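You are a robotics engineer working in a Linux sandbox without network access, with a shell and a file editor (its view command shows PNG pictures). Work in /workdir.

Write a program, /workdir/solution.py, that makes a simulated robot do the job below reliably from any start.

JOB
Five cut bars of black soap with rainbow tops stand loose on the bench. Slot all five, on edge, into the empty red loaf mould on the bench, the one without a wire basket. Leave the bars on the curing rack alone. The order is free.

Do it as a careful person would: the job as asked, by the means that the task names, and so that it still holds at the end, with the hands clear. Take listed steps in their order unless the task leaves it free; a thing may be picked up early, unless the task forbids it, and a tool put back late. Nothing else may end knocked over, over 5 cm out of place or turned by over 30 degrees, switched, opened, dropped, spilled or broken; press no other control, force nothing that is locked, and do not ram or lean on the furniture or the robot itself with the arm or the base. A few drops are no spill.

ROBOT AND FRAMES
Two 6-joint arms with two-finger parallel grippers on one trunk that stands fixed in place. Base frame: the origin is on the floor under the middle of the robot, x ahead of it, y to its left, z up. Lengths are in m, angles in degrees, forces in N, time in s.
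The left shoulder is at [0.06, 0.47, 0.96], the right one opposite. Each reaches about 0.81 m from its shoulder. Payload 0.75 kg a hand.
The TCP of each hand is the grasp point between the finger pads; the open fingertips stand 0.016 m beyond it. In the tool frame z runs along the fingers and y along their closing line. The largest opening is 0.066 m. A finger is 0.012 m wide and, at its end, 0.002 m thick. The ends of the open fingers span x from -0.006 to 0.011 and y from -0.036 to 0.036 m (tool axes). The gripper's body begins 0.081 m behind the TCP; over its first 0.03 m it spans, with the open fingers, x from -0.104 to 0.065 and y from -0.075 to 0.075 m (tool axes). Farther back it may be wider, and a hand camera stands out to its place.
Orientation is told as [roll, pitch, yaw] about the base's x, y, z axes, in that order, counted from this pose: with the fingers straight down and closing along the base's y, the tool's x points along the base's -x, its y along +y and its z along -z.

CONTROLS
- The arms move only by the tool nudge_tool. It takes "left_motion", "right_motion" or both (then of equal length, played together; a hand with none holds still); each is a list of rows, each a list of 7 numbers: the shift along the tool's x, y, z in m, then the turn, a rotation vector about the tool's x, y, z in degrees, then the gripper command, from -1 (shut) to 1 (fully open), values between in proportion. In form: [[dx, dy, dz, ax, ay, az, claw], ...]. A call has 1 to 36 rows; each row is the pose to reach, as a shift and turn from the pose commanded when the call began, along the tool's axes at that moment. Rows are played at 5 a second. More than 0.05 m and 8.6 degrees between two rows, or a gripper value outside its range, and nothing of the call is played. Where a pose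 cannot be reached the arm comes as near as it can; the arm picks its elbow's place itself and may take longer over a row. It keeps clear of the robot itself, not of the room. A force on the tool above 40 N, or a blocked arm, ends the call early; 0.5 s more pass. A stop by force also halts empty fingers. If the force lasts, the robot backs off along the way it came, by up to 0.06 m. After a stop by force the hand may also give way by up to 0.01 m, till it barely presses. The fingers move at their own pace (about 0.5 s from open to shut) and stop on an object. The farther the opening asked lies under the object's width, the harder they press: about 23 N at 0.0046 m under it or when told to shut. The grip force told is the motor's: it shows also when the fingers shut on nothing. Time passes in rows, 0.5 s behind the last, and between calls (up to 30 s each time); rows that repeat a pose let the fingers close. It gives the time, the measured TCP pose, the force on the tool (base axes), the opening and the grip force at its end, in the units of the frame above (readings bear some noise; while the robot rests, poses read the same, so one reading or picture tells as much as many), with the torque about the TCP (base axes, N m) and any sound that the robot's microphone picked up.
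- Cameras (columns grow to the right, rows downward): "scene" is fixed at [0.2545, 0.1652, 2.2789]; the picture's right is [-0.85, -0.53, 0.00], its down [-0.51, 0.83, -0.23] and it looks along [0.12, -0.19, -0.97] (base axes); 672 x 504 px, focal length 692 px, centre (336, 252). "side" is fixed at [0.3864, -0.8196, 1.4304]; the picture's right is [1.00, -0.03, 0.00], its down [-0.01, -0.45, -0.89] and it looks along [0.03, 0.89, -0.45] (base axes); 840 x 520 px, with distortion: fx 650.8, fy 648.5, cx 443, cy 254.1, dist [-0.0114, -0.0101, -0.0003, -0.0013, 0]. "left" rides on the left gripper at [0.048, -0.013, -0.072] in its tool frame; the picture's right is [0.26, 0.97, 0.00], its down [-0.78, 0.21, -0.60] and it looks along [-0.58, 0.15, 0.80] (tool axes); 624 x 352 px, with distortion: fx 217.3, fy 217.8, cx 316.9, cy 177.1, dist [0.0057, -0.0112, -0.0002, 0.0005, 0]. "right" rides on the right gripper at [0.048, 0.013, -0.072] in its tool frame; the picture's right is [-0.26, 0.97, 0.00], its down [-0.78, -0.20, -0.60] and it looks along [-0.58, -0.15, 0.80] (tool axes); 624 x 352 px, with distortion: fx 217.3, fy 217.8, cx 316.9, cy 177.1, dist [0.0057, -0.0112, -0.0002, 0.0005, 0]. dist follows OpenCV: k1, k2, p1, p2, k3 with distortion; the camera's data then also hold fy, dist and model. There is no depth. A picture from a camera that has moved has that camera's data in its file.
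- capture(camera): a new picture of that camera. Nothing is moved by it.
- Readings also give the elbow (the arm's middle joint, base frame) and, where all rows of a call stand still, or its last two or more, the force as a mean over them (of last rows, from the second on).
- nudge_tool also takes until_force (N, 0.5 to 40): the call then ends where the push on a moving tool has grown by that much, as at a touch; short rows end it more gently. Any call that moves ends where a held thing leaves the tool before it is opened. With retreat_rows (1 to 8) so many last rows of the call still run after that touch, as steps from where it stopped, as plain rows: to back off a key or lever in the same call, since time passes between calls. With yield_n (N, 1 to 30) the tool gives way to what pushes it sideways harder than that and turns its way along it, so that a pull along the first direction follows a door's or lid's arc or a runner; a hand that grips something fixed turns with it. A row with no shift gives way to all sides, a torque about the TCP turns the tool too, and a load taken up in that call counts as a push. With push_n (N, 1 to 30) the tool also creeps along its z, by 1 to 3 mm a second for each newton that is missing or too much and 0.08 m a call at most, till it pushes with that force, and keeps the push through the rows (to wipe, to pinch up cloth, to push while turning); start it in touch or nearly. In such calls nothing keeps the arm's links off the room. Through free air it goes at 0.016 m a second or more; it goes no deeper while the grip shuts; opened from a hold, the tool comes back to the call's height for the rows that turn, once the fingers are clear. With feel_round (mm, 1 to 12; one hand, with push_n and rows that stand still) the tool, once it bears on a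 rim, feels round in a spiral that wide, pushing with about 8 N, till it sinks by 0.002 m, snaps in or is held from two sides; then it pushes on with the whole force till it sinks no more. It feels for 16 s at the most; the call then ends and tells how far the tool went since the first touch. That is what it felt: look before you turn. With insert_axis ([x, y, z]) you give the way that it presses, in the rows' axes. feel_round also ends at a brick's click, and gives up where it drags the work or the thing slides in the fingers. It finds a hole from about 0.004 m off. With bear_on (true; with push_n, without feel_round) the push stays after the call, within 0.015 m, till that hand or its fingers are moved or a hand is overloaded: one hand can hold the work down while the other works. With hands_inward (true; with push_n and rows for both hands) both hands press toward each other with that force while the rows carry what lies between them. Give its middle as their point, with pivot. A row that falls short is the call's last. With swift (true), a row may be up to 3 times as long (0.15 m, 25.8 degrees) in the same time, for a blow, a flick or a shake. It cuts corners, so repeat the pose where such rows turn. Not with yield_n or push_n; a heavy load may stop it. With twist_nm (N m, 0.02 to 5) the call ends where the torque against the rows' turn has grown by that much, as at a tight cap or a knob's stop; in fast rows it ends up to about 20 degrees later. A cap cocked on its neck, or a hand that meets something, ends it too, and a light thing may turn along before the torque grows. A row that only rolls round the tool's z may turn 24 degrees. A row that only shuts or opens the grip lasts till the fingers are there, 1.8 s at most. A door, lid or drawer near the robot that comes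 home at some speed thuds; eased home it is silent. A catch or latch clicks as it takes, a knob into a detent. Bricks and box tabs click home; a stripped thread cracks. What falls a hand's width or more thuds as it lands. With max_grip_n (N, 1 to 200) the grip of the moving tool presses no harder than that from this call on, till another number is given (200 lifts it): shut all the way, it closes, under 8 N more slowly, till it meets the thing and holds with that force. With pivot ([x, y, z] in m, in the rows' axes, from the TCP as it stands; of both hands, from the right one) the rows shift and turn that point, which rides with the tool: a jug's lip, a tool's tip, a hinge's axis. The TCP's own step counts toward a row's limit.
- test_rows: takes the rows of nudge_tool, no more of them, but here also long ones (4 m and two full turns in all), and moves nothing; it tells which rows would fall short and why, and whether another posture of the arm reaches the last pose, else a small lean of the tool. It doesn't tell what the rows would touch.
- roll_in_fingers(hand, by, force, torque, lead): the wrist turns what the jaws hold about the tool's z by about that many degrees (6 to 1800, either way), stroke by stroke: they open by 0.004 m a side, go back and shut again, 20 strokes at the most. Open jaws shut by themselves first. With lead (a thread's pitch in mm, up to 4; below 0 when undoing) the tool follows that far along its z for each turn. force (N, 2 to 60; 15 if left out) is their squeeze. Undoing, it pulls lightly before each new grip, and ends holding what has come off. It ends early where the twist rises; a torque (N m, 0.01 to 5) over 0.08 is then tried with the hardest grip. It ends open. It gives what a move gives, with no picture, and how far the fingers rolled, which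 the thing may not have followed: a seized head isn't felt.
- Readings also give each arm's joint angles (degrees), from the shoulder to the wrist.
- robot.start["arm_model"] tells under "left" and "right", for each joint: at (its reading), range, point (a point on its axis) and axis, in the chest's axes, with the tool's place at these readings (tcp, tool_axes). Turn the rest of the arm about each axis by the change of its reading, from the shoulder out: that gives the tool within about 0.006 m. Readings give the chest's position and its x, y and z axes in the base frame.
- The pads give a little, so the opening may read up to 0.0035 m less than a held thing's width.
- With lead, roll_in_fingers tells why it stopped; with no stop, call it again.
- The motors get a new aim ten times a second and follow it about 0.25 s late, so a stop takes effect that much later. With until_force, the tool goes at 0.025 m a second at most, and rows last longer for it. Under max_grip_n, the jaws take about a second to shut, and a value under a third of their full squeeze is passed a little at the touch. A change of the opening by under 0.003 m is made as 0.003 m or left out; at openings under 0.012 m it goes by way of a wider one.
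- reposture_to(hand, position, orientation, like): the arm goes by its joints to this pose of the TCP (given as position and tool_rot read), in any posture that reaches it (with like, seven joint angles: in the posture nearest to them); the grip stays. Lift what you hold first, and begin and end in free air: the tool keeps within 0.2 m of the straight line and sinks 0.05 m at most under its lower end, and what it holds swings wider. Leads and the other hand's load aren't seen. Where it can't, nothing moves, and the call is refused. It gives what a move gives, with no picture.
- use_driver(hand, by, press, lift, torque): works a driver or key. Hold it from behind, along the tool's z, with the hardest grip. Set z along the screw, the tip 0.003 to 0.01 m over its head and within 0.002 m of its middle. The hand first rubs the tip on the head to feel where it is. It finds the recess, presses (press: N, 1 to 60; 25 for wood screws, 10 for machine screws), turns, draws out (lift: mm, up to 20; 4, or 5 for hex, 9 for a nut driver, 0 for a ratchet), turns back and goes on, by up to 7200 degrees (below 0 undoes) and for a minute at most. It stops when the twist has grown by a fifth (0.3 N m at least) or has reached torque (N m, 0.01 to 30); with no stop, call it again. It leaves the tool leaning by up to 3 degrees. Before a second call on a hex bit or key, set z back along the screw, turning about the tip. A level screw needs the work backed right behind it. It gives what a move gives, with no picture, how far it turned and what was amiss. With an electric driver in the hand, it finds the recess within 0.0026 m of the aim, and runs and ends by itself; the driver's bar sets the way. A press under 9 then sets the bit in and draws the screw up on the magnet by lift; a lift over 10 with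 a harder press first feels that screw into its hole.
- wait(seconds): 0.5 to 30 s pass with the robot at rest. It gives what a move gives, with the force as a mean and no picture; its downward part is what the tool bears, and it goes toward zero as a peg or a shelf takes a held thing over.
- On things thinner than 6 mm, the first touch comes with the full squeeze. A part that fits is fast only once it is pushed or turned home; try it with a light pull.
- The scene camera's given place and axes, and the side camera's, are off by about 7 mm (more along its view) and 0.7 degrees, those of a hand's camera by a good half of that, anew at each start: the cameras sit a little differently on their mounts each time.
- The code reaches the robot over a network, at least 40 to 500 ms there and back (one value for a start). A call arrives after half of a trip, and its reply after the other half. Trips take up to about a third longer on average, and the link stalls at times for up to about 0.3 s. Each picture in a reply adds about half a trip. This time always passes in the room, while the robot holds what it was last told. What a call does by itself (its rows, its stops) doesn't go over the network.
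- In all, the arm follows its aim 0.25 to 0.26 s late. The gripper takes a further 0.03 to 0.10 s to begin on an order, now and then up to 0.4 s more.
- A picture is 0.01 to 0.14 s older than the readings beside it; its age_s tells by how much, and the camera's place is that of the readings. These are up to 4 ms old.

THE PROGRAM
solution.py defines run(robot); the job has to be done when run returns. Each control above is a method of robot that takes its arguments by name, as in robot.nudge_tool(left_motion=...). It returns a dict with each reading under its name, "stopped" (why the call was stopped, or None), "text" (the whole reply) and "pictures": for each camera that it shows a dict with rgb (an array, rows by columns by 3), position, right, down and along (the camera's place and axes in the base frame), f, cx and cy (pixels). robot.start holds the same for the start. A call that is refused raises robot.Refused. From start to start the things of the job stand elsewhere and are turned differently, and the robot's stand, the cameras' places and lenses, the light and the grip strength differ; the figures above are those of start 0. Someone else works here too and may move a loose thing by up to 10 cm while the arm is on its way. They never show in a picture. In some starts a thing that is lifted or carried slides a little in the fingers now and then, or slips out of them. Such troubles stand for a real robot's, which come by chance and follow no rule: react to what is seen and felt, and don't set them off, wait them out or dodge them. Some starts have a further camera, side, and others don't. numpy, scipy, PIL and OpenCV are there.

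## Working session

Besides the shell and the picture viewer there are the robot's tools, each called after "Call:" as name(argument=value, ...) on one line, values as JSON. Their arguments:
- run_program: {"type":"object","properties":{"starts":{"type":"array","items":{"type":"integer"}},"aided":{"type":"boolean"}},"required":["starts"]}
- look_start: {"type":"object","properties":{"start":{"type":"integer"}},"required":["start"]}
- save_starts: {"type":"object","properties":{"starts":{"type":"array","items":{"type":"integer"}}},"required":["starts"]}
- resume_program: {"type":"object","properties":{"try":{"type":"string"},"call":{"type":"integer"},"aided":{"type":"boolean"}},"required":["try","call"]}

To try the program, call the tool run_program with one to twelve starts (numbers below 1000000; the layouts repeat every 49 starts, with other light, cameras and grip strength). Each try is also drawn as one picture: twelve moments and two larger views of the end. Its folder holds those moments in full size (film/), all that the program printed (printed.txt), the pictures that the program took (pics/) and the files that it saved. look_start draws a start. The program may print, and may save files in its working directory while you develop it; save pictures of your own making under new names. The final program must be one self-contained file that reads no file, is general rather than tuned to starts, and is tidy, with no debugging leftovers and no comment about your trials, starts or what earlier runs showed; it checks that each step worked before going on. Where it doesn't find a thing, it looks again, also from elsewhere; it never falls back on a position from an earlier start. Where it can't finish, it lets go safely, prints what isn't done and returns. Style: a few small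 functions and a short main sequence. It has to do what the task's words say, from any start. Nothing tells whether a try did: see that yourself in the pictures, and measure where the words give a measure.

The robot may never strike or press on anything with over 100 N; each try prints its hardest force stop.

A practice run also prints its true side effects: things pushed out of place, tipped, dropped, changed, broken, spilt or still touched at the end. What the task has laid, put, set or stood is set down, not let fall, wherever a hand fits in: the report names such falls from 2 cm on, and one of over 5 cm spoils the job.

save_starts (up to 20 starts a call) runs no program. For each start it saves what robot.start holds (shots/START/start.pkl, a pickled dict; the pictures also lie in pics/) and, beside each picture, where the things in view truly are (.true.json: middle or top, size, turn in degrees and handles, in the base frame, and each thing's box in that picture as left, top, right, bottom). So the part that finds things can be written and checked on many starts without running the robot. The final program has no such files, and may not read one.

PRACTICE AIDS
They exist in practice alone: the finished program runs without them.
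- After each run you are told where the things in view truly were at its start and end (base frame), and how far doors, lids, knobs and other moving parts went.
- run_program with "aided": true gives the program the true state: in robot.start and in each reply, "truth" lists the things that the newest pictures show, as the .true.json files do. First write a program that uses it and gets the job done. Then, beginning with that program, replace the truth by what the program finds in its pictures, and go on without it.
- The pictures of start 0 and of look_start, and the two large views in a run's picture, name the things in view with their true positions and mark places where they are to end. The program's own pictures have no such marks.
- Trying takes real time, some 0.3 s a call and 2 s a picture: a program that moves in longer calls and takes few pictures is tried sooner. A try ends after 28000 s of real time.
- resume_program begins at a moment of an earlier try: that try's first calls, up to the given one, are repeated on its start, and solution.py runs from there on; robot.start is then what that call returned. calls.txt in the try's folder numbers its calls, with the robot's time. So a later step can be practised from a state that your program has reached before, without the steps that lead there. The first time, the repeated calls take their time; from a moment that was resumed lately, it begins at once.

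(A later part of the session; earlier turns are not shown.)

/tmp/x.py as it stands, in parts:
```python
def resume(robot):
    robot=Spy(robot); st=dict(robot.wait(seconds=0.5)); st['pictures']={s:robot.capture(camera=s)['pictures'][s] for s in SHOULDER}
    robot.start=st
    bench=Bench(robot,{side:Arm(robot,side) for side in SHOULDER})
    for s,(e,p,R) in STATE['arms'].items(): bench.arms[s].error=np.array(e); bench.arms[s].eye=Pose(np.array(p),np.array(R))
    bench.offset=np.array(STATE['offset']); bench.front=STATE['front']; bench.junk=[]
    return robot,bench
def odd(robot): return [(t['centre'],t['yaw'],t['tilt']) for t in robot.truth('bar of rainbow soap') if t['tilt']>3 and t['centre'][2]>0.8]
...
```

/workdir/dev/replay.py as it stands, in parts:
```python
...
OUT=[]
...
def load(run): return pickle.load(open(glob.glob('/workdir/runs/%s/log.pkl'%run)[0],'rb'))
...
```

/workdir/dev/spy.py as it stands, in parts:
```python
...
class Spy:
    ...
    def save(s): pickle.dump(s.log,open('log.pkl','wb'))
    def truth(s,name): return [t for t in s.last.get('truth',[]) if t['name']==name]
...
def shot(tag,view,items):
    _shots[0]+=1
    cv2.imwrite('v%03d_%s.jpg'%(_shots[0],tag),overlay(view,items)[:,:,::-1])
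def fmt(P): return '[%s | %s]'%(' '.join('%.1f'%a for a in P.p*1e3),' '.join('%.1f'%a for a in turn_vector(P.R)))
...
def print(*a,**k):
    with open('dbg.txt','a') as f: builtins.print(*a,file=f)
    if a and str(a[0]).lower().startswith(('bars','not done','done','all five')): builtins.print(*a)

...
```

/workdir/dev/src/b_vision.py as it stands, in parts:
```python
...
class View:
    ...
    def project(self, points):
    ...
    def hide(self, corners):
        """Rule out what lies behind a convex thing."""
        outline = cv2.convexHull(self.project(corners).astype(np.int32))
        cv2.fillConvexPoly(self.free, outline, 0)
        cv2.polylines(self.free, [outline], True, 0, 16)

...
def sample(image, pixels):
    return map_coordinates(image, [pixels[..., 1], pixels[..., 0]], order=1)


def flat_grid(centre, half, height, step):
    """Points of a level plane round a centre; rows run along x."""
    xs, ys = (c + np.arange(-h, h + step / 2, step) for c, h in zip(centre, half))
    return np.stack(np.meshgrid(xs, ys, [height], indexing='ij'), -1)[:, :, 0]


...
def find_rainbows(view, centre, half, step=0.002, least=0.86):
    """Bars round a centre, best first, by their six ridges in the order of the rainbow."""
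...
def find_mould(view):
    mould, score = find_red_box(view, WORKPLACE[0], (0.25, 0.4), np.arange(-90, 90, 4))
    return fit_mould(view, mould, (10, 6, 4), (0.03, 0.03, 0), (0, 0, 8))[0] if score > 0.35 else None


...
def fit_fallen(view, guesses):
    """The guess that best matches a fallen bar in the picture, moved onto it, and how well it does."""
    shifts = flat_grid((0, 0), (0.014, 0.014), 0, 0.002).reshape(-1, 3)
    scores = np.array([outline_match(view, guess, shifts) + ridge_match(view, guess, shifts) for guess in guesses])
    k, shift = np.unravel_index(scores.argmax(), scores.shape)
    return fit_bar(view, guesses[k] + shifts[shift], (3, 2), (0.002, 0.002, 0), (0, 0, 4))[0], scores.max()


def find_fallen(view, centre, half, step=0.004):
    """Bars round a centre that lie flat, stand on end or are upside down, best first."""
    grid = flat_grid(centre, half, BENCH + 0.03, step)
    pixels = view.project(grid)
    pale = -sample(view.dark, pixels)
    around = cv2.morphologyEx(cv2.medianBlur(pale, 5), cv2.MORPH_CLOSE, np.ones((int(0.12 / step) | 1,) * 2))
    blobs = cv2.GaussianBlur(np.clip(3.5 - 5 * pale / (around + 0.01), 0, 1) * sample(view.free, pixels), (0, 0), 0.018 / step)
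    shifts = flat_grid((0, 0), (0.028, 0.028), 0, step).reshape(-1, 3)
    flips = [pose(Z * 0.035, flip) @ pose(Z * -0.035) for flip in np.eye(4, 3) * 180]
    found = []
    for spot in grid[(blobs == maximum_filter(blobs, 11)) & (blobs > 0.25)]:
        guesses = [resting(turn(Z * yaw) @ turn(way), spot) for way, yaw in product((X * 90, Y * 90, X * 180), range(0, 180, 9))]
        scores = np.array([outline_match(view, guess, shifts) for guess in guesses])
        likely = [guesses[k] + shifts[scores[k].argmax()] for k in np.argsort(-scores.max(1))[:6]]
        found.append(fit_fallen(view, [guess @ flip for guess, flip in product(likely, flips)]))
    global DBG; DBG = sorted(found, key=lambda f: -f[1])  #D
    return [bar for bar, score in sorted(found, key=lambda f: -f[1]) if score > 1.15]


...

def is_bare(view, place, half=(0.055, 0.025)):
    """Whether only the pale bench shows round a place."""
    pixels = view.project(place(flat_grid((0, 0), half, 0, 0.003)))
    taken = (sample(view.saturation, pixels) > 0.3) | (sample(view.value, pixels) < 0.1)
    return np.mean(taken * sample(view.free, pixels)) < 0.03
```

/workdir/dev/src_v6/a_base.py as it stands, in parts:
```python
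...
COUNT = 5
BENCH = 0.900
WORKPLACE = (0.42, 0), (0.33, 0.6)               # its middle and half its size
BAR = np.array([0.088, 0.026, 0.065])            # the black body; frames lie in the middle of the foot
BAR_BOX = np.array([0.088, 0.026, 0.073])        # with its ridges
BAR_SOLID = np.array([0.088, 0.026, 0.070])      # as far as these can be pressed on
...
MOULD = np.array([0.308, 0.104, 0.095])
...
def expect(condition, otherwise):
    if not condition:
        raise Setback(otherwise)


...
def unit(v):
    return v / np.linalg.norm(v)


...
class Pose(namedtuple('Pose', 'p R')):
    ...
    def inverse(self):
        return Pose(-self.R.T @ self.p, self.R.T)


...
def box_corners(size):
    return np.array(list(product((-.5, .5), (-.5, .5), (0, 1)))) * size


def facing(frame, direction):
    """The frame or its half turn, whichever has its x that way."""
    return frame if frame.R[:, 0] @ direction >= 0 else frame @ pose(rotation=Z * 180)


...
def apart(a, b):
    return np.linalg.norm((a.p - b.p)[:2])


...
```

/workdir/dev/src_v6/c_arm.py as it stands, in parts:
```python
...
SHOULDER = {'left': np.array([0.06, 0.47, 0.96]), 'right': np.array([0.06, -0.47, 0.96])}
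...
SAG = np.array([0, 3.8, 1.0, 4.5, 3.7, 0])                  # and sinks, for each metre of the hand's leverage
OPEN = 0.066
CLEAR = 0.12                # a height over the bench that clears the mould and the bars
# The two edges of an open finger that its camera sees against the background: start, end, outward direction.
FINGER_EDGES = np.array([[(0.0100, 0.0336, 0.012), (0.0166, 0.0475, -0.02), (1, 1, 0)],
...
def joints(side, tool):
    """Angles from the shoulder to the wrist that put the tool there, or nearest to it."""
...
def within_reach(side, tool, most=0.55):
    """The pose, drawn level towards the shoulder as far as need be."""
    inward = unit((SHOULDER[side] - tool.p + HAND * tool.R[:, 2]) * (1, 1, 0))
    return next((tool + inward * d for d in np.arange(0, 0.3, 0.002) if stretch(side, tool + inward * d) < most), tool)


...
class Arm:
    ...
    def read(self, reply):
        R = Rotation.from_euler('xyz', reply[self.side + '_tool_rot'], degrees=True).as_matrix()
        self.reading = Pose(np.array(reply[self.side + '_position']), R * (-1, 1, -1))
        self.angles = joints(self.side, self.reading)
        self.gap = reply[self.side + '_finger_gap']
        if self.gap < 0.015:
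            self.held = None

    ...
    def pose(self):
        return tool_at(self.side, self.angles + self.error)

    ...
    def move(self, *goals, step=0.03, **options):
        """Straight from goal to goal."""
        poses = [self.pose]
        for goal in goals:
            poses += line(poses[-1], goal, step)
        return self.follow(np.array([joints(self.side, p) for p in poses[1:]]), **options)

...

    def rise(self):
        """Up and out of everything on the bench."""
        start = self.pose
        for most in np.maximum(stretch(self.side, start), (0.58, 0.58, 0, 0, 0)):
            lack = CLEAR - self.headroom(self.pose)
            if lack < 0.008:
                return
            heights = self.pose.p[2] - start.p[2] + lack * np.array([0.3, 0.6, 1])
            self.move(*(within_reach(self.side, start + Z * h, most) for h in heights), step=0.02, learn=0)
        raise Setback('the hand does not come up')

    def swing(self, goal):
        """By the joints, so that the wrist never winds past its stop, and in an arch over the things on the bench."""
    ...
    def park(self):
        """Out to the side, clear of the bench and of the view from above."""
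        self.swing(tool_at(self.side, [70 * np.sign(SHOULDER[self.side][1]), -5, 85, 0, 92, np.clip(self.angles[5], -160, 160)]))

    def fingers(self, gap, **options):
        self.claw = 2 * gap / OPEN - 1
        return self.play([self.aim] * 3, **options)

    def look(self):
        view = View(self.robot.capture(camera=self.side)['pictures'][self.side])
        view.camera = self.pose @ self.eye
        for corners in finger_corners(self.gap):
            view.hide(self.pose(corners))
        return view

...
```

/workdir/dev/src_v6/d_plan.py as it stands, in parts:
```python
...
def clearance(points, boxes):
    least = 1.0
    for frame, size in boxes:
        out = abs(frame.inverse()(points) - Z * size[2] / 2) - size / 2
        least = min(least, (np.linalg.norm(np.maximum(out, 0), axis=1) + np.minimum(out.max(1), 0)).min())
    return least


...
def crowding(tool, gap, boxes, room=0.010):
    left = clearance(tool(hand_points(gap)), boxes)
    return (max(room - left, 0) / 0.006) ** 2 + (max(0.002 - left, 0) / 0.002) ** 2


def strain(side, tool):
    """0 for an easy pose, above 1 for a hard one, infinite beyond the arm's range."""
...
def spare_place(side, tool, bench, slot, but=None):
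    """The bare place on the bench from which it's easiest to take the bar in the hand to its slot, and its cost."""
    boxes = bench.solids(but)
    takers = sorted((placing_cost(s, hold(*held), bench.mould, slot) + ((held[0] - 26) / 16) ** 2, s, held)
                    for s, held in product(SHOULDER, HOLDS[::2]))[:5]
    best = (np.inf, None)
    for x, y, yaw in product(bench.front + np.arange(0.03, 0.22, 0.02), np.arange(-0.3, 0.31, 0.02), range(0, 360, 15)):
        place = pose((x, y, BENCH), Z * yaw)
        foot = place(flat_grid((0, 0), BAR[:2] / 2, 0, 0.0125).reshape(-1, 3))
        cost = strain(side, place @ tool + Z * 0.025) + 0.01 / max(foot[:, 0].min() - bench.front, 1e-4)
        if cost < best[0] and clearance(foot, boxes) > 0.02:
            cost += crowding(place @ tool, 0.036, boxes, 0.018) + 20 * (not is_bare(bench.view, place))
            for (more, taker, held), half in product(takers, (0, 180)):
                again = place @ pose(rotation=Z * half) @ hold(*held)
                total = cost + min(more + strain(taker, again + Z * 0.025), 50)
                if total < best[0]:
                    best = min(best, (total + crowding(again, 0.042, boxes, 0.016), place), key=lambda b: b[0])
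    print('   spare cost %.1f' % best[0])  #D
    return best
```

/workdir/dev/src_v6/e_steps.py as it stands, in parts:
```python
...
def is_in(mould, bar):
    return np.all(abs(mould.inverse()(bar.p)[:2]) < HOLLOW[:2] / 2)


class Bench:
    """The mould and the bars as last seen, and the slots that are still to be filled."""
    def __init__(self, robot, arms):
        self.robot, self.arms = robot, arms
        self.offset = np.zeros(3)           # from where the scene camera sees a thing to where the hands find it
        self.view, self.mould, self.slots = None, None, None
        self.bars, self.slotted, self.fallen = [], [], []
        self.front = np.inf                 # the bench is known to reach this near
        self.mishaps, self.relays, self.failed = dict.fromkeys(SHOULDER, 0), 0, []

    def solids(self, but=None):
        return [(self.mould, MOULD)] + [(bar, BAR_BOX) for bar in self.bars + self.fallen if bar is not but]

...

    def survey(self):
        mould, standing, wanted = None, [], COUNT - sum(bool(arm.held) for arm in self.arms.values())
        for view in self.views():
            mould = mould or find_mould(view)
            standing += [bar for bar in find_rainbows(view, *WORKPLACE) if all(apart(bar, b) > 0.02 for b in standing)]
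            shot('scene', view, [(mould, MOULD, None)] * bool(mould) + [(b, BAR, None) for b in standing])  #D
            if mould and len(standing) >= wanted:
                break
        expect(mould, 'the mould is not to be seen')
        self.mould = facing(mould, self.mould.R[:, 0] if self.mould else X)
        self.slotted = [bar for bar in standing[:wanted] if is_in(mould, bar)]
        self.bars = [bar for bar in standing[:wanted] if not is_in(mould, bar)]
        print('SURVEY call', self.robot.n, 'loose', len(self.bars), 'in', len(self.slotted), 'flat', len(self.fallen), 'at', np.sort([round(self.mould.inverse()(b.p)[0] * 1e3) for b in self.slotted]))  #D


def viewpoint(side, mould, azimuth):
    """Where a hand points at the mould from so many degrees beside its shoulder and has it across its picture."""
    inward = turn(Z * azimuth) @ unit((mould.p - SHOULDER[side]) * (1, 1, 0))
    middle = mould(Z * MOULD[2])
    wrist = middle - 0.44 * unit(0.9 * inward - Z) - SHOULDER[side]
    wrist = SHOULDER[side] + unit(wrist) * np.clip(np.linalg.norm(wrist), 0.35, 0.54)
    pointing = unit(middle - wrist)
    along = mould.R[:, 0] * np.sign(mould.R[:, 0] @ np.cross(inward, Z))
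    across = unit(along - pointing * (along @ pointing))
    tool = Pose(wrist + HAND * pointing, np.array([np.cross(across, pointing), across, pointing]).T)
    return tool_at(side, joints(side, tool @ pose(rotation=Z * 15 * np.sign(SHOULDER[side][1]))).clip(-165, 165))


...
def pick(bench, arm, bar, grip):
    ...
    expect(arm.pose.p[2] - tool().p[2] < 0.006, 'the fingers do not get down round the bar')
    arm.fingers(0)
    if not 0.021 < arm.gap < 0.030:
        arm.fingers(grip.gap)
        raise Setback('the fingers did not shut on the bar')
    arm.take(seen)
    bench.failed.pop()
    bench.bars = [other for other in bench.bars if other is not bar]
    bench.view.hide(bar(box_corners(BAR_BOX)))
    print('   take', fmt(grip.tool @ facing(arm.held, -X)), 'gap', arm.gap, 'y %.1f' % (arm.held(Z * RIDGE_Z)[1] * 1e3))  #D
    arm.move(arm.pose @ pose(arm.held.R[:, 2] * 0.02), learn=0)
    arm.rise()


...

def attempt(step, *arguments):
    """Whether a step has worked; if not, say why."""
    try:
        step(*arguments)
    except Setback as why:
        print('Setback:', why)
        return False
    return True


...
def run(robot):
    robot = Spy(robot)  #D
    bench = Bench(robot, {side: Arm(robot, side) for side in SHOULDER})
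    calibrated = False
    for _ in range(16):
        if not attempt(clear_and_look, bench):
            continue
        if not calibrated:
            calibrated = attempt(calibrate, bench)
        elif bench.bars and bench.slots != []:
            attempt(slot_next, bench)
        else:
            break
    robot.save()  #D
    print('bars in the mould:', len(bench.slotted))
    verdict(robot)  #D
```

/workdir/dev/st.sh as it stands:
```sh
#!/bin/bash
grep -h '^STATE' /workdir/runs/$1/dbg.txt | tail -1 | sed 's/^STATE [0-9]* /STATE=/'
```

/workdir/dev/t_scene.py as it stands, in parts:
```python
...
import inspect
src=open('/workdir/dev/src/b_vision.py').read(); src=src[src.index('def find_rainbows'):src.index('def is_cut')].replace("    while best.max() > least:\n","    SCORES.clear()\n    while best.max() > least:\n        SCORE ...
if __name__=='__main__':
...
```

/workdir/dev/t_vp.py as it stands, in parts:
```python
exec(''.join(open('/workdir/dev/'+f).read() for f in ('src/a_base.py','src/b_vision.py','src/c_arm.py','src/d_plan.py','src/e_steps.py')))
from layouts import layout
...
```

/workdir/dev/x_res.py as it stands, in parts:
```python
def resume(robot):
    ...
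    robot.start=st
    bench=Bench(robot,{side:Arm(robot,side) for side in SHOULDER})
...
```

```bash
cd /workdir/dev; python3 - <<'E'
p='src/b_vision.py'; s=open(p).read()
s=s.replace("if score > 1.15]","if score > 1.1 and bar.R[2, 2] < 0.5]")
open(p,'w').write(s)

p='src/c_arm.py'; s=open(p).read()
s=s.replace('''OPEN = 0.066
''','''OPEN = 0.066
FINGERTIP = np.array([0.0045, 0, 0.016])
''')
s=s.replace('''    def rise(self):
        """Up and out of everything on the bench."""
''','''    def rise(self, slant=0 * X):
        """Up and out of everything on the bench, so far sideways for each metre."""
''')
s=s.replace("start + Z * h, most)","start + (Z + slant) * h, most)")
open(p,'w').write(s)

p='src/d_plan.py'; s=open(p).read()
s+='''

def foot_edge(bar):
    """The edge over which a fallen bar tips towards its foot, its x outward; and the bar's size in that frame."""
    out = -bar.R[:, 2] if bar.R[2, 2] > -0.5 else facing(bar, -X).R[:, 0]
    frame = pose(rotation=Z * np.degrees(np.arctan2(out[1], out[0])))
    corners = frame.inverse()(bar(box_corners(BAR_SOLID)))
    return frame @ pose((corners[:, 0].max(), corners[:, 1].mean(), BENCH)), np.ptp(corners, axis=0)


def tipping_holds(size):
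    """Ways to hold a fallen bar, seen from that edge. A flat one is wider than the fingers open,
    so one fingertip goes behind its ridges while the other presses on its face."""
    if size[2] > 0.05:
        return [pose((-size[0] / 2, 0, size[2] - 0.012), Y * (180 + tilt)) @ pose(rotation=Z * roll)
                for tilt, roll in product((-30, -15, -45, 0), (0, 180))]
    return [pose((-0.0057, 0, size[2]), Y * -13) @ pose(rotation=Z * 90 * roll) @ pose(rotation=Y * (180 + tilt))
            @ pose(Y * roll * OPEN / 2 - FINGERTIP) for tilt, roll in product((0, 15, -15, 30, -30), (1, -1))]


def tipping(edge, held, count):
    """The tool's way as it tips a bar past its balance."""
    return [edge @ pose(X * 0.01 * t, Y * 78 * t) @ held for t in np.linspace(0, 1, count)]


def tipping_cost(side, tools, boxes):
    cost = max(strain(side, tool) for tool in [tools[0] + Z * 0.03, *tools])
    if cost > 20 or abs(np.diff([joints(side, tool) for tool in tools], axis=0)).max() > 60:
        return np.inf
    return cost + max(crowding(tool, OPEN, boxes, 0.025) for tool in tools)


def plan_tipping(bench, bar):
    """The arm and hold with which to tip a fallen bar, and how far it is best slid before that."""
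    (edge, size), boxes = foot_edge(bar), bench.solids(but=bar)
    body = flat_grid((-size[0] / 2, 0), size[:2] / 2, 0.01, 0.01).reshape(-1, 3)
    landing = pose(X * (0.018 + size[2] / 2))
    best = (np.inf, None, None, None)
    for shift in sorted(flat_grid((0, 0), (0.21, 0.21), 0, 0.03).reshape(-1, 3), key=np.linalg.norm):
        there, way = edge + shift, np.linalg.norm(shift)
        cost = 2 * (way > 0.01) + 10 * way + 8 * np.exp(-way / 0.04) * bench.tips
        swept = np.vstack([edge(body) + shift * t for t in np.linspace(0, 1, 8)])
        if (cost > best[0] or min(there((-size[0] / 2, 0, 0))[0], (there @ landing).p[0]) < bench.front + 0.04
                or clearance(swept, boxes) < min(clearance(edge(body), boxes) - 0.002, 0.015)
                or not is_bare(bench.view, there, (0.09, 0.06), bench.front)):
            continue
        for side, (k, held) in product(SHOULDER, enumerate(tipping_holds(size))):
            best = min(best, (cost + k // 2 / 2 + tipping_cost(side, tipping(there, held, 5), boxes), side, held, shift), key=lambda b: b[0])
    print('   tipping cost %.1f' % best[0], best[1], best[3], 'edge', fmt(edge), np.round(size, 3))  #D
    expect(best[0] < 20, 'there is no room to stand the bar up')
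    return best[1:]
'''
open(p,'w').write(s)

p='src/b_vision.py'; s=open(p).read()
a=s.index('def is_bare')
s=s[:a]+'''def is_bare(view, place, half, front):
    """Whether only the pale bench shows round a place, behind the bench's front."""
    points = place(flat_grid((0, 0), half, 0, 0.003))
    pixels = view.project(points)
    taken = (sample(view.saturation, pixels) > 0.3) | (sample(view.value, pixels) < 0.1)
    return np.mean(taken * sample(view.free, pixels) * (points[..., 0] > front)) < 0.03
'''
open(p,'w').write(s)
p='src/d_plan.py'; s=open(p).read()
s=s.replace("not is_bare(bench.view, place))","not is_bare(bench.view, place, (0.055, 0.025), bench.front))")
open(p,'w').write(s)

p='src/e_steps.py'; s=open(p).read()
s=s.replace("self.mishaps, self.relays, self.failed = dict.fromkeys(SHOULDER, 0), 0, []","self.mishaps, self.relays, self.tips, self.failed = dict.fromkeys(SHOULDER, 0), 0, 0, []")
s=s.replace('''        mould, standing, wanted = None, [], COUNT - sum(bool(arm.held) for arm in self.arms.values())
''','''        mould, standing, fallen = None, [], []
''')
s=s.replace('''            shot('scene', view, [(mould, MOULD, None)] * bool(mould) + [(b, BAR, None) for b in standing])  #D
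            if mould and len(standing) >= wanted:
                break
''','''            if mould and len(standing + fallen) < COUNT and self.front:
                for frame, size in [(mould, MOULD)] + [(bar, BAR_BOX) for bar in standing + fallen]:
                    view.hide(frame(box_corners(size)))
                fallen += find_fallen(view, (self.front + 0.16, 0), (0.18, WORKPLACE[1][1]))
            shot('scene', view, [(mould, MOULD, None)] * bool(mould) + [(b, BAR, None) for b in standing + fallen])  #D
            if mould and len(standing + fallen) >= COUNT:
                break
''')
s=s.replace('''        self.slotted = [bar for bar in standing[:wanted] if is_in(mould, bar)]
        self.bars = [bar for bar in standing[:wanted] if not is_in(mould, bar)]
''','''        self.slotted = [bar for bar in standing[:COUNT] if is_in(mould, bar)]
        self.bars = [bar for bar in standing[:COUNT] if not is_in(mould, bar)]
        self.fallen = fallen[:max(COUNT - len(standing), 0)]
        for bar in self.fallen:
            self.view.hide(bar(box_corners(BAR_BOX)))
''')
s=s.replace("self.front = np.inf                 # the bench is known to reach this near","self.front = None                   # the bench is known to reach this near")
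s=s.replace('''def attempt(step''','''def stroke(bench, point, shift, boxes):
    """Set the shut fingertips of either hand down at a point and move them sideways."""
    def cost(side, tool):
        return 1 + tool.R[2, 2] + sum(strain(side, t + Z * 0.02) + crowding(t, 0, boxes, 0.015) for t in (tool, tool + shift))

    tools = [pose(point, Z * yaw) @ pose(rotation=Y * (180 + tilt)) @ pose(-FINGERTIP) for yaw in range(0, 360, 15) for tilt in (0, 15, 30, 45)]
    side, tool = min(product(SHOULDER, tools), key=lambda way: cost(*way))
    expect(cost(side, tool) < 20, 'no hand reaches there')
    print('   STROKE', side, np.round(point, 3), np.round(shift, 3), '%.1f' % cost(side, tool))  #D
    arm = bench.arms[side]
    arm.claw = -1.0
    arm.swing(within_reach(side, tool + Z * (BENCH + CLEAR - point[2])))
    arm.move(tool + Z * 0.025, step=0.02)
    expect(arm.move(tool, tool + shift, step=0.008, learn=0), 'the fingertips are held up')
    arm.move(arm.pose - unit(shift) * 0.003 + Z * 0.03, learn=0)


def stand_up(bench):
    """Tip a fallen bar back onto its foot; where that is too hard, slide it to a better place."""
    bar = bench.fallen[0]
    side, held, shift = plan_tipping(bench, bar)
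    arm, (edge, size) = bench.arms[side], foot_edge(bar)
    flat = size[2] < 0.05
    if np.linalg.norm(shift) > 0.01:
        bench.tips = 0
        return stroke(bench, edge((-size[0] / 2, 0, size[2] - 0.007)), shift, bench.solids(but=bar))
    print('   RAISE', side, fmt(held))  #D
    arm.claw = 1.0
    arm.swing(within_reach(side, edge @ held + Z * (0.1 if flat else 0.06)))
    view = arm.look()
    seen, score = fit_fallen(view, [bar])
    shot('fallen', view, [(seen, BAR, None)])  #D
    print('   fallen %.2f' % score, fmt(edge.inverse() @ foot_edge(seen)[0]))  #D
    expect(score > 0.9, 'the fallen bar is not where it was')
    edge, bench.tips = foot_edge(seen)[0], bench.tips + 1
    out, press = edge.R[:, 0], Z * (-0.008 if flat else -0.004)
    tools = tipping(edge + out * 0.006 * flat, held, 27)
    if flat:
        arm.move(tools[0] - out * 0.018 + Z * 0.03, step=0.02)
        arm.move(tools[0] - out * 0.018 + Z * 0.005, tools[0] + Z * 0.005, step=0.005)
    else:
        arm.move(tools[0] + Z * 0.04, tools[0], step=0.012)
    arm.move(tools[0] + press * flat, step=0.004, learn=0)
    arm.fingers(0.05 if flat else 0, max_grip_n=6 if flat else 200)
    odd_report(arm, edge, 'shut')  #D
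    arm.move(*(tool + press for tool in tools), learn=0)
    odd_report(arm, edge, 'tipped')  #D
    arm.fingers(OPEN, max_grip_n=200)
    arm.move(arm.pose @ pose(Z * -0.04) + Z * 0.02, step=0.012, learn=0)
    odd_report(arm, edge, 'left')  #D


def attempt(step''')
s=s.replace('''        elif bench.bars and bench.slots != []:
            attempt(slot_next, bench)
''','''        elif bench.bars and bench.slots != []:
            attempt(slot_next, bench)
        elif bench.fallen:
            attempt(stand_up, bench)
''')
open(p,'w').write(s)
open('spy.py','a').write('''
def odd_report(arm,edge,tag):
    r=arm.robot
    if 'truth' not in r.start and 'truth' not in r.last: return
    f=r.last.get(arm.side+'_contact_force'); g=r.last.get(arm.side+'_finger_force'); arm.look()
    B=r.truth('bar of rainbow soap')
    if B:
        b=min(B,key=lambda t:np.linalg.norm(t['centre']-edge.p))
        print('     %s tcp'%tag,np.round(edge.inverse()(arm.pose.p)*1e3),'q',np.round(arm.angles),'gap',arm.gap,g,'F',np.round(f),'bar',np.round(edge.inverse()(b['centre'])*1e3),'tilt',b['tilt'])
''')
E
cat > t_tip.py <<'E'
exec(open('/workdir/dev/replay.py').read())
import time
P=builtins.print
for run in sys.argv[1:]:
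    L=load(run); r=[r for n,kk,r in L if n=='capture' and kk['camera']=='scene'][-1]
    S=[l for l in open('/workdir/runs/%s/dbg.txt'%run) if l.startswith('STATE')]; S=eval(S[-1].split(' ',2)[2]) if S else dict(offset=[0,0,0],front=0.37)
    class R:
        n=0
        def capture(s,**k): return r
    b=Bench(R(),{}); b.offset=np.array(S['offset']); b.front=S['front']; b.survey(); b.bars=[]
    P(run,'front %.3f'%b.front,'mould',fmt(b.mould))
    for f in b.fallen:
        t0=time.time(); OUT.clear()
        try: x=plan_tipping(b,f); P('  ',OUT[-1],fmt(x[1]@pose(rotation=Y*180)),'%.0fs'%(time.time()-t0))
        except Setback: P('  ',OUT[-1],'NONE')
E
python3 t_tip.py 037_start11 037_start16 037_start22 037_start27 034_start0
```

```text
037_start11 front 0.189 mould [346.1 11.9 900.0 | 0.0 0.0 4.0]
      tipping cost 1.8 left [0. 0. 0.] edge [377.4 299.3 900.0 | 0.0 0.0 9.1] [0.07  0.088 0.026] [-40.5 11.9 29.9 | -33.1 13.3 84.0] 0s
      tipping cost 2.6 right [0.06 0.   0.  ] edge [221.3 -292.3 900.0 | -0.0 -0.0 -170.4] [0.07  0.088 0.026] [-41.5 -4.5 34.2 | 10.2 -10.2 -89.6] 0s
037_start16 front 0.186 mould [341.1 52.9 900.0 | 0.0 0.0 1.4]
      tipping cost 0.0 left [0. 0. 0.] edge [296.7 317.8 900.0 | -0.0 -0.0 -109.2] [0.07  0.088 0.026] [-41.5 4.5 34.2 | -10.2 -10.2 89.6] 0s
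      tipping cost 4.7 right [-0.03 -0.21  0.  ] edge [303.6 -241.1 900.0 | 0.0 0.0 42.3] [0.07  0.088 0.026] [-41.1 8.5 32.5 | -21.8 1.6 87.3] 1s
037_start22 front 0.175 mould [329.5 -17.1 900.0 | 0.0 0.0 0.7]
      tipping cost 3.9 left [0.12 0.15 0.  ] edge [292.4 123.9 900.0 | -0.0 -0.0 -126.1] [0.07  0.088 0.026] [-41.5 4.5 34.2 | -10.2 -10.2 89.6] 1s
      tipping cost 4.2 left [-0.09  0.18  0.  ] edge [353.1 325.5 900.0 | 0.0 0.0 -36.2] [0.07  0.088 0.026] [-41.5 4.5 34.2 | -10.2 -10.2 89.6] 1s
      tipping cost 2.6 right [0.06 0.   0.  ] edge [208.4 -251.0 900.0 | -0.0 -0.0 -179.3] [0.07  0.088 0.026] [-41.5 -4.5 34.2 | 10.2 -10.2 -89.6] 0s
037_start27 front 0.229 mould [383.0 -1.5 900.0 | 0.0 0.0 0.0]
      tipping cost 0.0 left [0. 0. 0.] edge [316.5 289.2 900.0 | -0.0 -0.0 -173.0] [0.07  0.088 0.026] [-41.5 4.5 34.2 | -10.2 -10.2 89.6] 0s
      tipping cost 5.9 right [-0.06 -0.21  0.  ] edge [390.7 -365.2 900.0 | 0.0 0.0 10.9] [0.07  0.088 0.026] [-40.5 11.9 29.9 | -33.1 13.3 84.0] 1s
034_start0 front 0.370 mould [504.9 -52.3 900.0 | 0.0 0.0 3.0]
      tipping cost 17.5 right [-0.09 -0.21  0.  ] edge [546.0 -156.7 900.0 | 0.0 0.0 -25.5] [0.07  0.026 0.088] [-35.0 0.0 76.0 | 0.0 -45.0 0.0] 0s
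```

```bash
cd /workdir/dev; python3 - <<'E'
p='src/d_plan.py'; s=open(p).read()
s=s[:s.index('def foot_edge')]+'''def foot_edge(bar):
    """The edge on which a flat bar turns as it is raised, its x outward."""
    return pose((*bar.p[:2], BENCH), Z * np.degrees(np.arctan2(-bar.R[1, 2], -bar.R[0, 2])))


def raising(edge, tilt, roll, count):
    """The tool's way as it raises a flat bar past its balance. The bar is wider than the fingers open,
    so one fingertip goes behind its ridges while the other presses on its face, close to the foot."""
    held = (pose((-0.0057, 0, BAR[1]), Y * -13) @ pose(rotation=Z * 90 * roll) @ pose(rotation=Y * (180 + tilt))
            @ pose(Y * roll * OPEN / 2 - FINGERTIP))
    return [edge @ pose(X * (0.006 + 0.01 * t), Y * 78 * t) @ held for t in np.linspace(0, 1, count)]


def raising_cost(side, tools, boxes):
    cost = max(strain(side, tool) for tool in [tools[0] + Z * 0.03, *tools])
    if cost > 20 or abs(np.diff([joints(side, tool) for tool in tools], axis=0)).max() > 60:
        return np.inf
    return cost + max(crowding(tool, OPEN, boxes, 0.025) for tool in tools)


def plan_raising(bench, bar):
    """The arm, tilt and roll with which to raise a flat bar, and how far it is best slid before that."""
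    edge, boxes = foot_edge(bar), bench.solids(but=bar)
    body = bar(flat_grid((0, 0), (0.044, 0), 0, 0.011) + np.outer(np.linspace(0, 0.07, 8), Z)).reshape(-1, 3)
    best = (np.inf,)
    for shift in sorted(flat_grid((0, 0), (0.21, 0.21), 0, 0.03).reshape(-1, 3), key=np.linalg.norm):
        there, way = edge + shift, np.linalg.norm(shift)
        cost = 2 * (way > 0.01) + 10 * way + 1.5 * bench.raises * (way < 0.05)
        swept = np.vstack([body + shift * t for t in np.linspace(0, 1, 8)])
        if (cost > best[0] or there(np.outer((-0.035, 0.035), X))[:, 0].min() < bench.front + 0.04
                or clearance(swept, boxes) < min(clearance(body, boxes) - 0.002, 0.015)
                or not is_bare(bench.view, there, (0.09, 0.06), bench.front)):
            continue
        for side, tilt, roll in product(SHOULDER, (0, 15, -15, 30, -30), (1, -1)):
            total = cost + (tilt / 25) ** 2 + raising_cost(side, raising(there, tilt, roll, 5), boxes)
            best = min(best, (total, side, tilt, roll, shift), key=lambda b: b[0])
    print('   raising cost %.1f' % best[0], best[1:], 'edge', fmt(edge))  #D
    expect(best[0] < 20, 'there is no room to raise the bar')
    return best[1:]
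'''
open(p,'w').write(s)

p='src/e_steps.py'; s=open(p).read()
s=s.replace("self.tips,","self.raises,")
a=s.index("    def survey(self):"); b=s.index("def viewpoint")
s=s[:a]+'''    def survey(self):
        mould, standing, views = None, [], []
        for view in self.views():
            views.append(view)
            mould = mould or find_mould(view)
            standing += [bar for bar in find_rainbows(view, *WORKPLACE) if all(apart(bar, b) > 0.02 for b in standing)]
            if mould and len(standing) >= COUNT:
                break
        expect(mould, 'the mould is not to be seen')
        self.mould = facing(mould, self.mould.R[:, 0] if self.mould else X)
        self.slotted = [bar for bar in standing[:COUNT] if is_in(mould, bar)]
        self.bars, self.fallen = [bar for bar in standing[:COUNT] if not is_in(mould, bar)], []
        for view in views:
            missing = COUNT - len(standing + self.fallen)
            if missing > 0 and self.front:
                self.hide_solids(view)
                self.fallen += find_fallen(view, (self.front + 0.16, 0), (0.18, WORKPLACE[1][1]))[:missing]
            shot('scene', view, [(mould, MOULD, None)] + [(b, BAR, None) for b in standing + self.fallen])  #D
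        self.hide_solids(self.view)
        print('SURVEY call', self.robot.n, 'loose', len(self.bars), 'in', len(self.slotted), 'flat', len(self.fallen), 'at', np.sort([round(self.mould.inverse()(b.p)[0] * 1e3) for b in self.slotted]))  #D

    def hide_solids(self, view):
        for frame, size in self.solids():
            view.hide(frame(box_corners(size)))


'''+s[b:]
s=s.replace("    bench.view.hide(bar(box_corners(BAR_BOX)))\n","")
a=s.index("def stand_up"); b=s.index("def attempt")
s=s[:a]+'''def lay_flat(bench, bar):
    """Draw over a bar that stands on end or upside down, to the side with more room."""
    def room(way):
        place = pose((*top[:2], BENCH)) + way * 0.07
        return min(clearance([place.p], boxes), place.p[0] - bench.front) - (not is_bare(bench.view, place, (0.04, 0.04), bench.front))

    corners, boxes = bar(box_corners(BAR_SOLID)), bench.solids(but=bar)
    top = np.r_[corners.mean(0)[:2], corners[:, 2].max()]
    stroke(bench, top - Z * 0.006, 0.045 * max(bar.R[:, 1], -bar.R[:, 1], key=room), boxes)


def stand_up(bench, bar):
    """Raise a flat bar onto its foot; where that is too hard, slide it to a better place."""
    side, tilt, roll, shift = plan_raising(bench, bar)
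    if np.linalg.norm(shift) > 0.01:
        bench.raises = 0
        return stroke(bench, bar(Z * 0.033) + Z * 0.006, shift, bench.solids(but=bar))
    print('   RAISE', side, tilt, roll)  #D
    arm = bench.arms[side]
    arm.claw = 1.0
    arm.swing(within_reach(side, raising(foot_edge(bar), tilt, roll, 1)[0] + Z * 0.11))
    view = arm.look()
    seen, score = fit_fallen(view, [bar])
    shot('fallen', view, [(seen, BAR, None)])  #D
    edge = foot_edge(seen)
    print('   fallen %.2f' % score, fmt(foot_edge(bar).inverse() @ edge))  #D
    expect(score > 0.9, 'the fallen bar is not where it was')
    bench.raises += 1
    tools = raising(edge, tilt, roll, 27)
    behind = tools[0] + edge.R[:, 0] * -0.018
    arm.move(behind + Z * 0.03, step=0.02)
    arm.move(behind + Z * 0.005, step=0.008)
    odd_report(arm, edge, 'down')  #D
    arm.move(tools[0] + Z * 0.005, tools[0] + Z * -0.008, step=0.004, learn=0)
    arm.fingers(0.05, max_grip_n=6)
    odd_report(arm, edge, 'shut')  #D
    arm.move(*(tool + Z * -0.008 for tool in tools), learn=0)
    odd_report(arm, edge, 'tipped')  #D
    arm.fingers(OPEN, max_grip_n=200)
    arm.move(arm.pose @ pose(Z * -0.04) + Z * 0.02, step=0.012, learn=0)
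    odd_report(arm, edge, 'away')  #D


'''+s[b:]
s=s.replace("            attempt(stand_up, bench)\n","            attempt(stand_up if abs(bench.fallen[0].R[2, 1]) > 0.5 else lay_flat, bench, bench.fallen[0])\n")
open(p,'w').write(s)
E
sed -i 's/try: x=plan_tipping(b,f).*/try: x=plan_raising(b,f); P("  ",OUT[-1],"%.0fs"%(time.time()-t0))/' t_tip.py
cat > x_up.py <<'E'
def run(robot):
    robot,bench=resume(robot)
    Bench.views=lambda self,old=Bench.views:[next(old(self))]
    for k in range(N):
        for a in bench.arms.values(): a.park()
        bench.survey()
        print('   truth',odd(robot))
        if not bench.fallen: break
        bar=bench.fallen[0]
        attempt(stand_up if abs(bar.R[2,1])>0.5 else lay_flat,bench,bar)
    robot.save()
E
python3 t_tip.py 037_start11 037_start16 037_start27; cat x_res.py x_up.py > /tmp/x.py; ./exp.sh /tmp/x.py "$(./st.sh 037_start16);N=5"; for r in 11 22; do grep ^STATE ../runs/037_start$r/dbg.txt | cut -c1-12; done
```

```text
037_start11 front 0.189 mould [346.1 11.9 900.0 | 0.0 0.0 4.0]
      raising cost 2.0 ('left', 30, 1, array([0., 0., 0.])) edge [377.4 299.3 900.0 | 0.0 0.0 9.1] 0s
      raising cost 2.6 ('right', 0, -1, array([0.06, 0.  , 0.  ])) edge [221.3 -292.3 900.0 | -0.0 -0.0 -170.4] 0s
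037_start16 front 0.186 mould [341.1 52.9 900.0 | 0.0 0.0 1.4]
      raising cost 0.1 ('left', 0, 1, array([0., 0., 0.])) edge [296.7 317.8 900.0 | -0.0 -0.0 -109.2] 0s
      raising cost 4.6 ('right', 15, 1, array([-0.03, -0.21,  0.  ])) edge [303.6 -241.1 900.0 | 0.0 0.0 42.3] 1s
037_start27 front 0.229 mould [383.0 -1.5 900.0 | 0.0 0.0 0.0]
      raising cost 0.0 ('left', 0, 1, array([0., 0., 0.])) edge [316.5 289.2 900.0 | -0.0 -0.0 -173.0] 0s
      raising cost 5.9 ('right', 30, 1, array([-0.06, -0.21,  0.  ])) edge [390.7 -365.2 900.0 | 0.0 0.0 10.9] 1s
STATE 103 {'
STATE 98 {'a
```

Call:
resume_program(try="037_start16", call=99, aided=true)

```text
start 16: the program crashed; ended at 287 s after 15 calls; force stops 0; side effects: rainbow bar on the floor; picture: runs/040_start16/film.png
truly, at the start (base frame, m): bar of rainbow soap middle [0.291, 0.206, 0.936], turned 155.0 degrees; spare mould top [0.341, 0.054, 0.906], turned -179.0 degrees; bar of rainbow soap middle [0.3, -0.205, 0.936], turned 87.0 degrees; bar of rainbow soap middle [0.4, 0.195, 0.936], turned 161.0 degrees; bar of rainbow soap middle [0.386, -0.184, 0.936], turned 162.0 degrees; bar of rainbow soap middle [0.446, -0.076, 0.936], turned -133.0 degrees; empty loaf mould middle [0.341, 0.054, 0.947], turned -179.0 degrees; cup of green batter middle [0.67, -0.225, 0.95], turned -80.0 degrees; swirl stick middle [0.63, -0.375, 0.903], turned 1.0 degrees; teal spatula spoon middle [0.63, -0.325, 0.904], turned 6.0 degrees; empty mixing cup middle [0.57, -0.475, 0.95], turned -90.0 degrees
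truly, at the end (base frame, m): bar of rainbow soap middle [0.291, 0.206, 0.936], turned 155.0 degrees; spare mould top [0.341, 0.054, 0.906], turned -179.0 degrees; bar of rainbow soap middle [-0.027, -1.195, 0.013], turned 156.0 degrees; bar of rainbow soap middle [0.397, 0.335, 0.913], turned 161.0 degrees; bar of rainbow soap middle [0.277, -0.264, 0.913], turned -47.0 degrees; bar of rainbow soap middle [0.446, -0.076, 0.936], turned -133.0 degrees; pink spatula spoon middle [0.562, 0.358, 0.904], turned -47.0 degrees; soap trimming middle [0.373, -0.724, 0.906], turned -18.0 degrees; kitchen scale middle [0.66, 0.525, 0.909], turned -90.0 degrees; soap trimming middle [0.401, -0.767, 0.904], turned 29.0 degrees; soap trimming middle [0.403, -0.681, 0.904], turned -65.0 degrees; empty loaf mould middle [0.341, 0.054, 0.947], turned -179.0 degrees
truly, parts that move: top left drawer unit drawer slides from 0 (shut) to 475 (open) mm: 0 at the start, 0 to 0 on the way, 0 at the end; microwave door turns from 0 (shut) to 100 (open) degrees: 0 at the start, 0 to 0 on the way, 0 at the end
Traceback (most recent call last):
  File "solution.py", line 1263, in run
    attempt(stand_up if abs(bar.R[2,1])>0.5 else lay_flat,bench,bar)
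    ~~~~~~~^^^^^^^^^^^^^^^^^^^^^^^^^^^^^^^^^^^^^^^^^^^^^^^^^^^^^^^^^
  File "solution.py", line 1128, in attempt
    step(*arguments)
    ~~~~^^^^^^^^^^^^
  File "solution.py", line 1098, in stand_up
    return stroke(bench, bar(Z * 0.033) + Z * 0.006, shift, bench.solids(but=bar))
  File "solution.py", line 1079, in stroke
    arm.move(arm.pose - unit(shift) * 0.003 + Z * 0.03, learn=0)
             ~~~~~~~~~^~~~~~~~~~~~~~~~~~~~~
ValueError: setting an array element with a sequence. The requested array has an inhomogeneous shape after 2 dimensions. The detected shape was (2, 3) + inhomogeneous part.
```

```bash
cd /workdir/dev; sed -i 's/arm.move(arm.pose - unit(shift) \* 0.003 + Z \* 0.03, learn=0)/arm.move(arm.pose + unit(shift) * -0.003 + Z * 0.03, learn=0)/' src/e_steps.py; cat x_res.py x_up.py > /tmp/x.py; ./exp.sh /tmp/x.py "$(./st.sh 037_start16);N=5"
```

```text
(no output)
```

Call:
resume_program(try="037_start16", call=99, aided=true)

```text
start 16: the program ran to its end; ended at 487 s after 74 calls; force stops 0; side effects: rainbow bar on the floor; picture: runs/041_start16/film.png
truly, at the start (base frame, m): bar of rainbow soap middle [0.291, 0.206, 0.936], turned 155.0 degrees; spare mould top [0.341, 0.054, 0.906], turned -179.0 degrees; bar of rainbow soap middle [0.3, -0.205, 0.936], turned 87.0 degrees; bar of rainbow soap middle [0.4, 0.195, 0.936], turned 161.0 degrees; bar of rainbow soap middle [0.386, -0.184, 0.936], turned 162.0 degrees; bar of rainbow soap middle [0.446, -0.076, 0.936], turned -133.0 degrees; empty loaf mould middle [0.341, 0.054, 0.947], turned -179.0 degrees; cup of green batter middle [0.67, -0.225, 0.95], turned -80.0 degrees; swirl stick middle [0.63, -0.375, 0.903], turned 1.0 degrees; teal spatula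 spoon middle [0.63, -0.325, 0.904], turned 6.0 degrees; empty mixing cup middle [0.57, -0.475, 0.95], turned -90.0 degrees
truly, at the end (base frame, m): bar of rainbow soap middle [0.281, 0.186, 0.936], turned 134.0 degrees; spare mould top [0.341, 0.054, 0.906], turned -179.0 degrees; bar of rainbow soap middle [0.383, 0.333, 0.936], turned 160.0 degrees; bar of rainbow soap middle [0.302, -0.434, 0.936], turned -49.0 degrees; bar of rainbow soap middle [0.446, -0.076, 0.936], turned -133.0 degrees; empty mixing cup middle [0.57, -0.475, 0.95], turned -90.0 degrees; swirl stick middle [0.63, -0.375, 0.903], turned 1.0 degrees; soap trimming middle [0.403, -0.681, 0.904], turned -65.0 degrees; teal spatula spoon middle [0.63, -0.325, 0.904], turned 6.0 degrees; soap trimming middle [0.373, -0.724, 0.906], turned -18.0 degrees; sponge middle [0.555, -0.64, 0.916]; cup of green batter middle [0.67, -0.225, 0.95], turned -80.0 degrees; soap trimming middle [0.401, -0.767, 0.904], turned 29.0 degrees; key of the stick blender middle [0.545, 0.81, 1.208], slid to -0.0 (shut 0.0, open 0.003); stick blender middle [0.57, 0.81, 1.07], turned -90.0 degrees; batch card middle [0.305, 1.095, 0.9], turned 0.0 degrees
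truly, parts that move: top left drawer unit drawer slides from 0 (shut) to 475 (open) mm: 0 at the start, 0 to 0 on the way, 0 at the end; kitchen scale tare button slides from 0 (shut) to 2 (open) mm: -0 at the start, -0 to -0 on the way, -0 at the end; key of the stick blender slides from 0 (shut) to 3 (open) mm: -0 at the start, -0 to -0 on the way, -0 at the end; dial turns from 0 (shut) to 355 (open) degrees: 0 at the start, 0 to 0 on the way, 0 at the end; top right drawer unit drawer slides from 0 (shut) to 475 (open) mm: 0 at the start, 0 to 0 on the way, 0 at the end
```

```bash
cd /workdir; cut -c1-200 $(ls -d runs/*_start* | tail -1)/dbg.txt
```

```text
SURVEY call 8 loose 2 in 0 flat 2 at []
   truth [([0.306, 0.356, 0.913], 161.0, 90), ([0.277, -0.264, 0.913], -47.0, 90)]
   raising cost 2.8 ('left', 0, 1, array([0.06, 0.06, 0.  ])) edge [296.7 317.7 900.0 | -0.0 -0.0 -109.1]
   STROKE left [0.308 0.349 0.919] [0.06 0.06 0.  ] -0.0
SURVEY call 20 loose 2 in 0 flat 2 at []
   truth [([0.397, 0.335, 0.913], 161.0, 90), ([0.277, -0.264, 0.913], -47.0, 90)]
   raising cost 2.6 ('left', 0, 1, array([0.  , 0.06, 0.  ])) edge [387.7 297.0 900.0 | -0.0 -0.0 -108.8]
   STROKE left [0.398 0.328 0.919] [0.   0.06 0.  ] -0.0
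SURVEY call 29 loose 2 in 0 flat 2 at []
   truth [([0.399, 0.39, 0.913], 161.0, 90), ([0.277, -0.264, 0.913], -47.0, 90)]
   raising cost 0.3 ('left', 0, 1, array([0., 0., 0.])) edge [389.2 351.2 900.0 | -0.0 -0.0 -109.0]
   RAISE left 0 1
   fallen 1.75 [-2.6 0.9 0.0 | 0.0 0.0 -1.0]
     down tcp [-53.   4.  39.] q [ -4.  18.  96. -12.  71.  21.] gap 0.0658 0.0 F [2. 0. 6.] bar [-37.  -5.  13.] tilt 90
     shut tcp [-36.   7.  37.] q [ -6.  17.  98. -13.  69.  20.] gap 0.0657 6.7 F [ 4.  4. 26.] bar [-29.  -2.  13.] tilt 90
     tipped tcp [40.  8. 53.] q [-52.  35.  92.  54.  98. -46.] gap 0.0652 8.1 F [-6.  8. 17.] bar [15. -1. 38.] tilt 10
     away tcp [78.  6. 91.] q [-56.  35.  84.  53. 107. -42.] gap 0.066 0.1 F [ 1.  2. -8.] bar [22. -0. 36.] tilt 0
SURVEY call 49 loose 3 in 0 flat 1 at []
   truth [([0.277, -0.264, 0.913], -47.0, 90)]
   raising cost 4.6 ('right', 15, 1, array([-0.03, -0.21,  0.  ])) edge [303.6 -241.0 900.0 | 0.0 0.0 42.4]
   STROKE right [ 0.279 -0.263  0.919] [-0.03 -0.21  0.  ] -0.0
SURVEY call 59 loose 3 in 0 flat 1 at []
   truth [([0.252, -0.471, 0.913], -48.0, 90)]
   raising cost 0.6 ('right', 15, 1, array([0., 0., 0.])) edge [277.3 -447.7 900.0 | 0.0 0.0 41.8]
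   RAISE right 15 1
   fallen 1.58 [5.1 -0.7 0.0 | 0.0 0.0 0.7]
     down tcp [-53.   8.  39.] q [   2.  -36.  142.   -4.   55. -126.] gap 0.0656 0.0 F [-6. -2.  8.] bar [-40.   1.  13.] tilt 90
     shut tcp [-29.   5.  34.] q [   8.  -31.  142.   -8.   49. -118.] gap 0.0658 6.6 F [-5. -1. 25.] bar [-23.  -4.  13.] tilt 90
     tipped tcp [41.  3. 53.] q [  32.   33.   96.  -29.  113. -104.] gap 0.066 7.8 F [-3. -7. 29.] bar [19. -5. 38.] tilt 11
     away tcp [76. 15. 91.] q [  35.   34.   85.  -30.  123. -107.] gap 0.066 0.1 F [-10.  -8.  -1.] bar [22. -6. 36.] tilt 0
```

```bash
cd /workdir/dev; python3 - <<'E'
import pickle,numpy as np
L=pickle.load(open('/workdir/runs/041_start16/log.pkl','rb'))
last=None
for i,(n,k,r) in enumerate(L):
    T=[(t['centre'],t['yaw']) for t in r.get('truth',[]) if t['name']=='bar of rainbow soap' and abs(t['centre'][1]-0.2)<0.04]
    if n=='capture' and T: print(i,k['camera'],T)
    if n=='nudge_tool' and 8<i<16: print('   ',i,r['left_position'],r['left_contact_force'])
E
cat ../runs/041_start16/calls.txt | sed -n 1,3p
```

```text
2 left [([0.291, 0.206, 0.936], 155.0)]
3 right [([0.291, 0.206, 0.936], 155.0)]
8 scene [([0.291, 0.206, 0.936], 155.0)]
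    9 [0.2467, 0.693, 1.0991] [2.8, 4.2, 6.8]
    10 [0.3096, 0.6112, 1.0794] [-0.4, 0.5, 5.4]
    11 [0.3379, 0.5142, 1.0591] [5.2, 0.7, 6.2]
    12 [0.3301, 0.4141, 1.0414] [5.0, -0.8, 6.4]
    13 [0.3033, 0.3505, 1.0308] [3.3, -2.1, 6.6]
    14 [0.3014, 0.3515, 0.9561] [1.3, -1.6, 6.7]
    15 [0.3608, 0.4109, 0.933] [-11.8, 2.5, -3.3]
20 scene [([0.291, 0.206, 0.936], 155.0)]
29 scene [([0.291, 0.206, 0.936], 155.0)]
32 left [([0.291, 0.206, 0.936], 155.0)]
35 left [([0.291, 0.206, 0.936], 155.0)]
38 left [([0.291, 0.206, 0.936], 155.0)]
41 left [([0.291, 0.206, 0.936], 155.0)]
44 left [([0.281, 0.186, 0.936], 135.0)]
49 scene [([0.281, 0.186, 0.936], 134.0)]
59 scene [([0.281, 0.186, 0.936], 134.0)]
62 right [([0.281, 0.186, 0.936], 134.0)]
65 right [([0.281, 0.186, 0.936], 134.0)]
68 right [([0.281, 0.186, 0.936], 134.0)]
71 right [([0.281, 0.186, 0.936], 134.0)]
74 right [([0.281, 0.186, 0.936], 134.0)]
1 1.1 s reposture_to
2 2.2 s reposture_to
3 7.0 s nudge_tool
```

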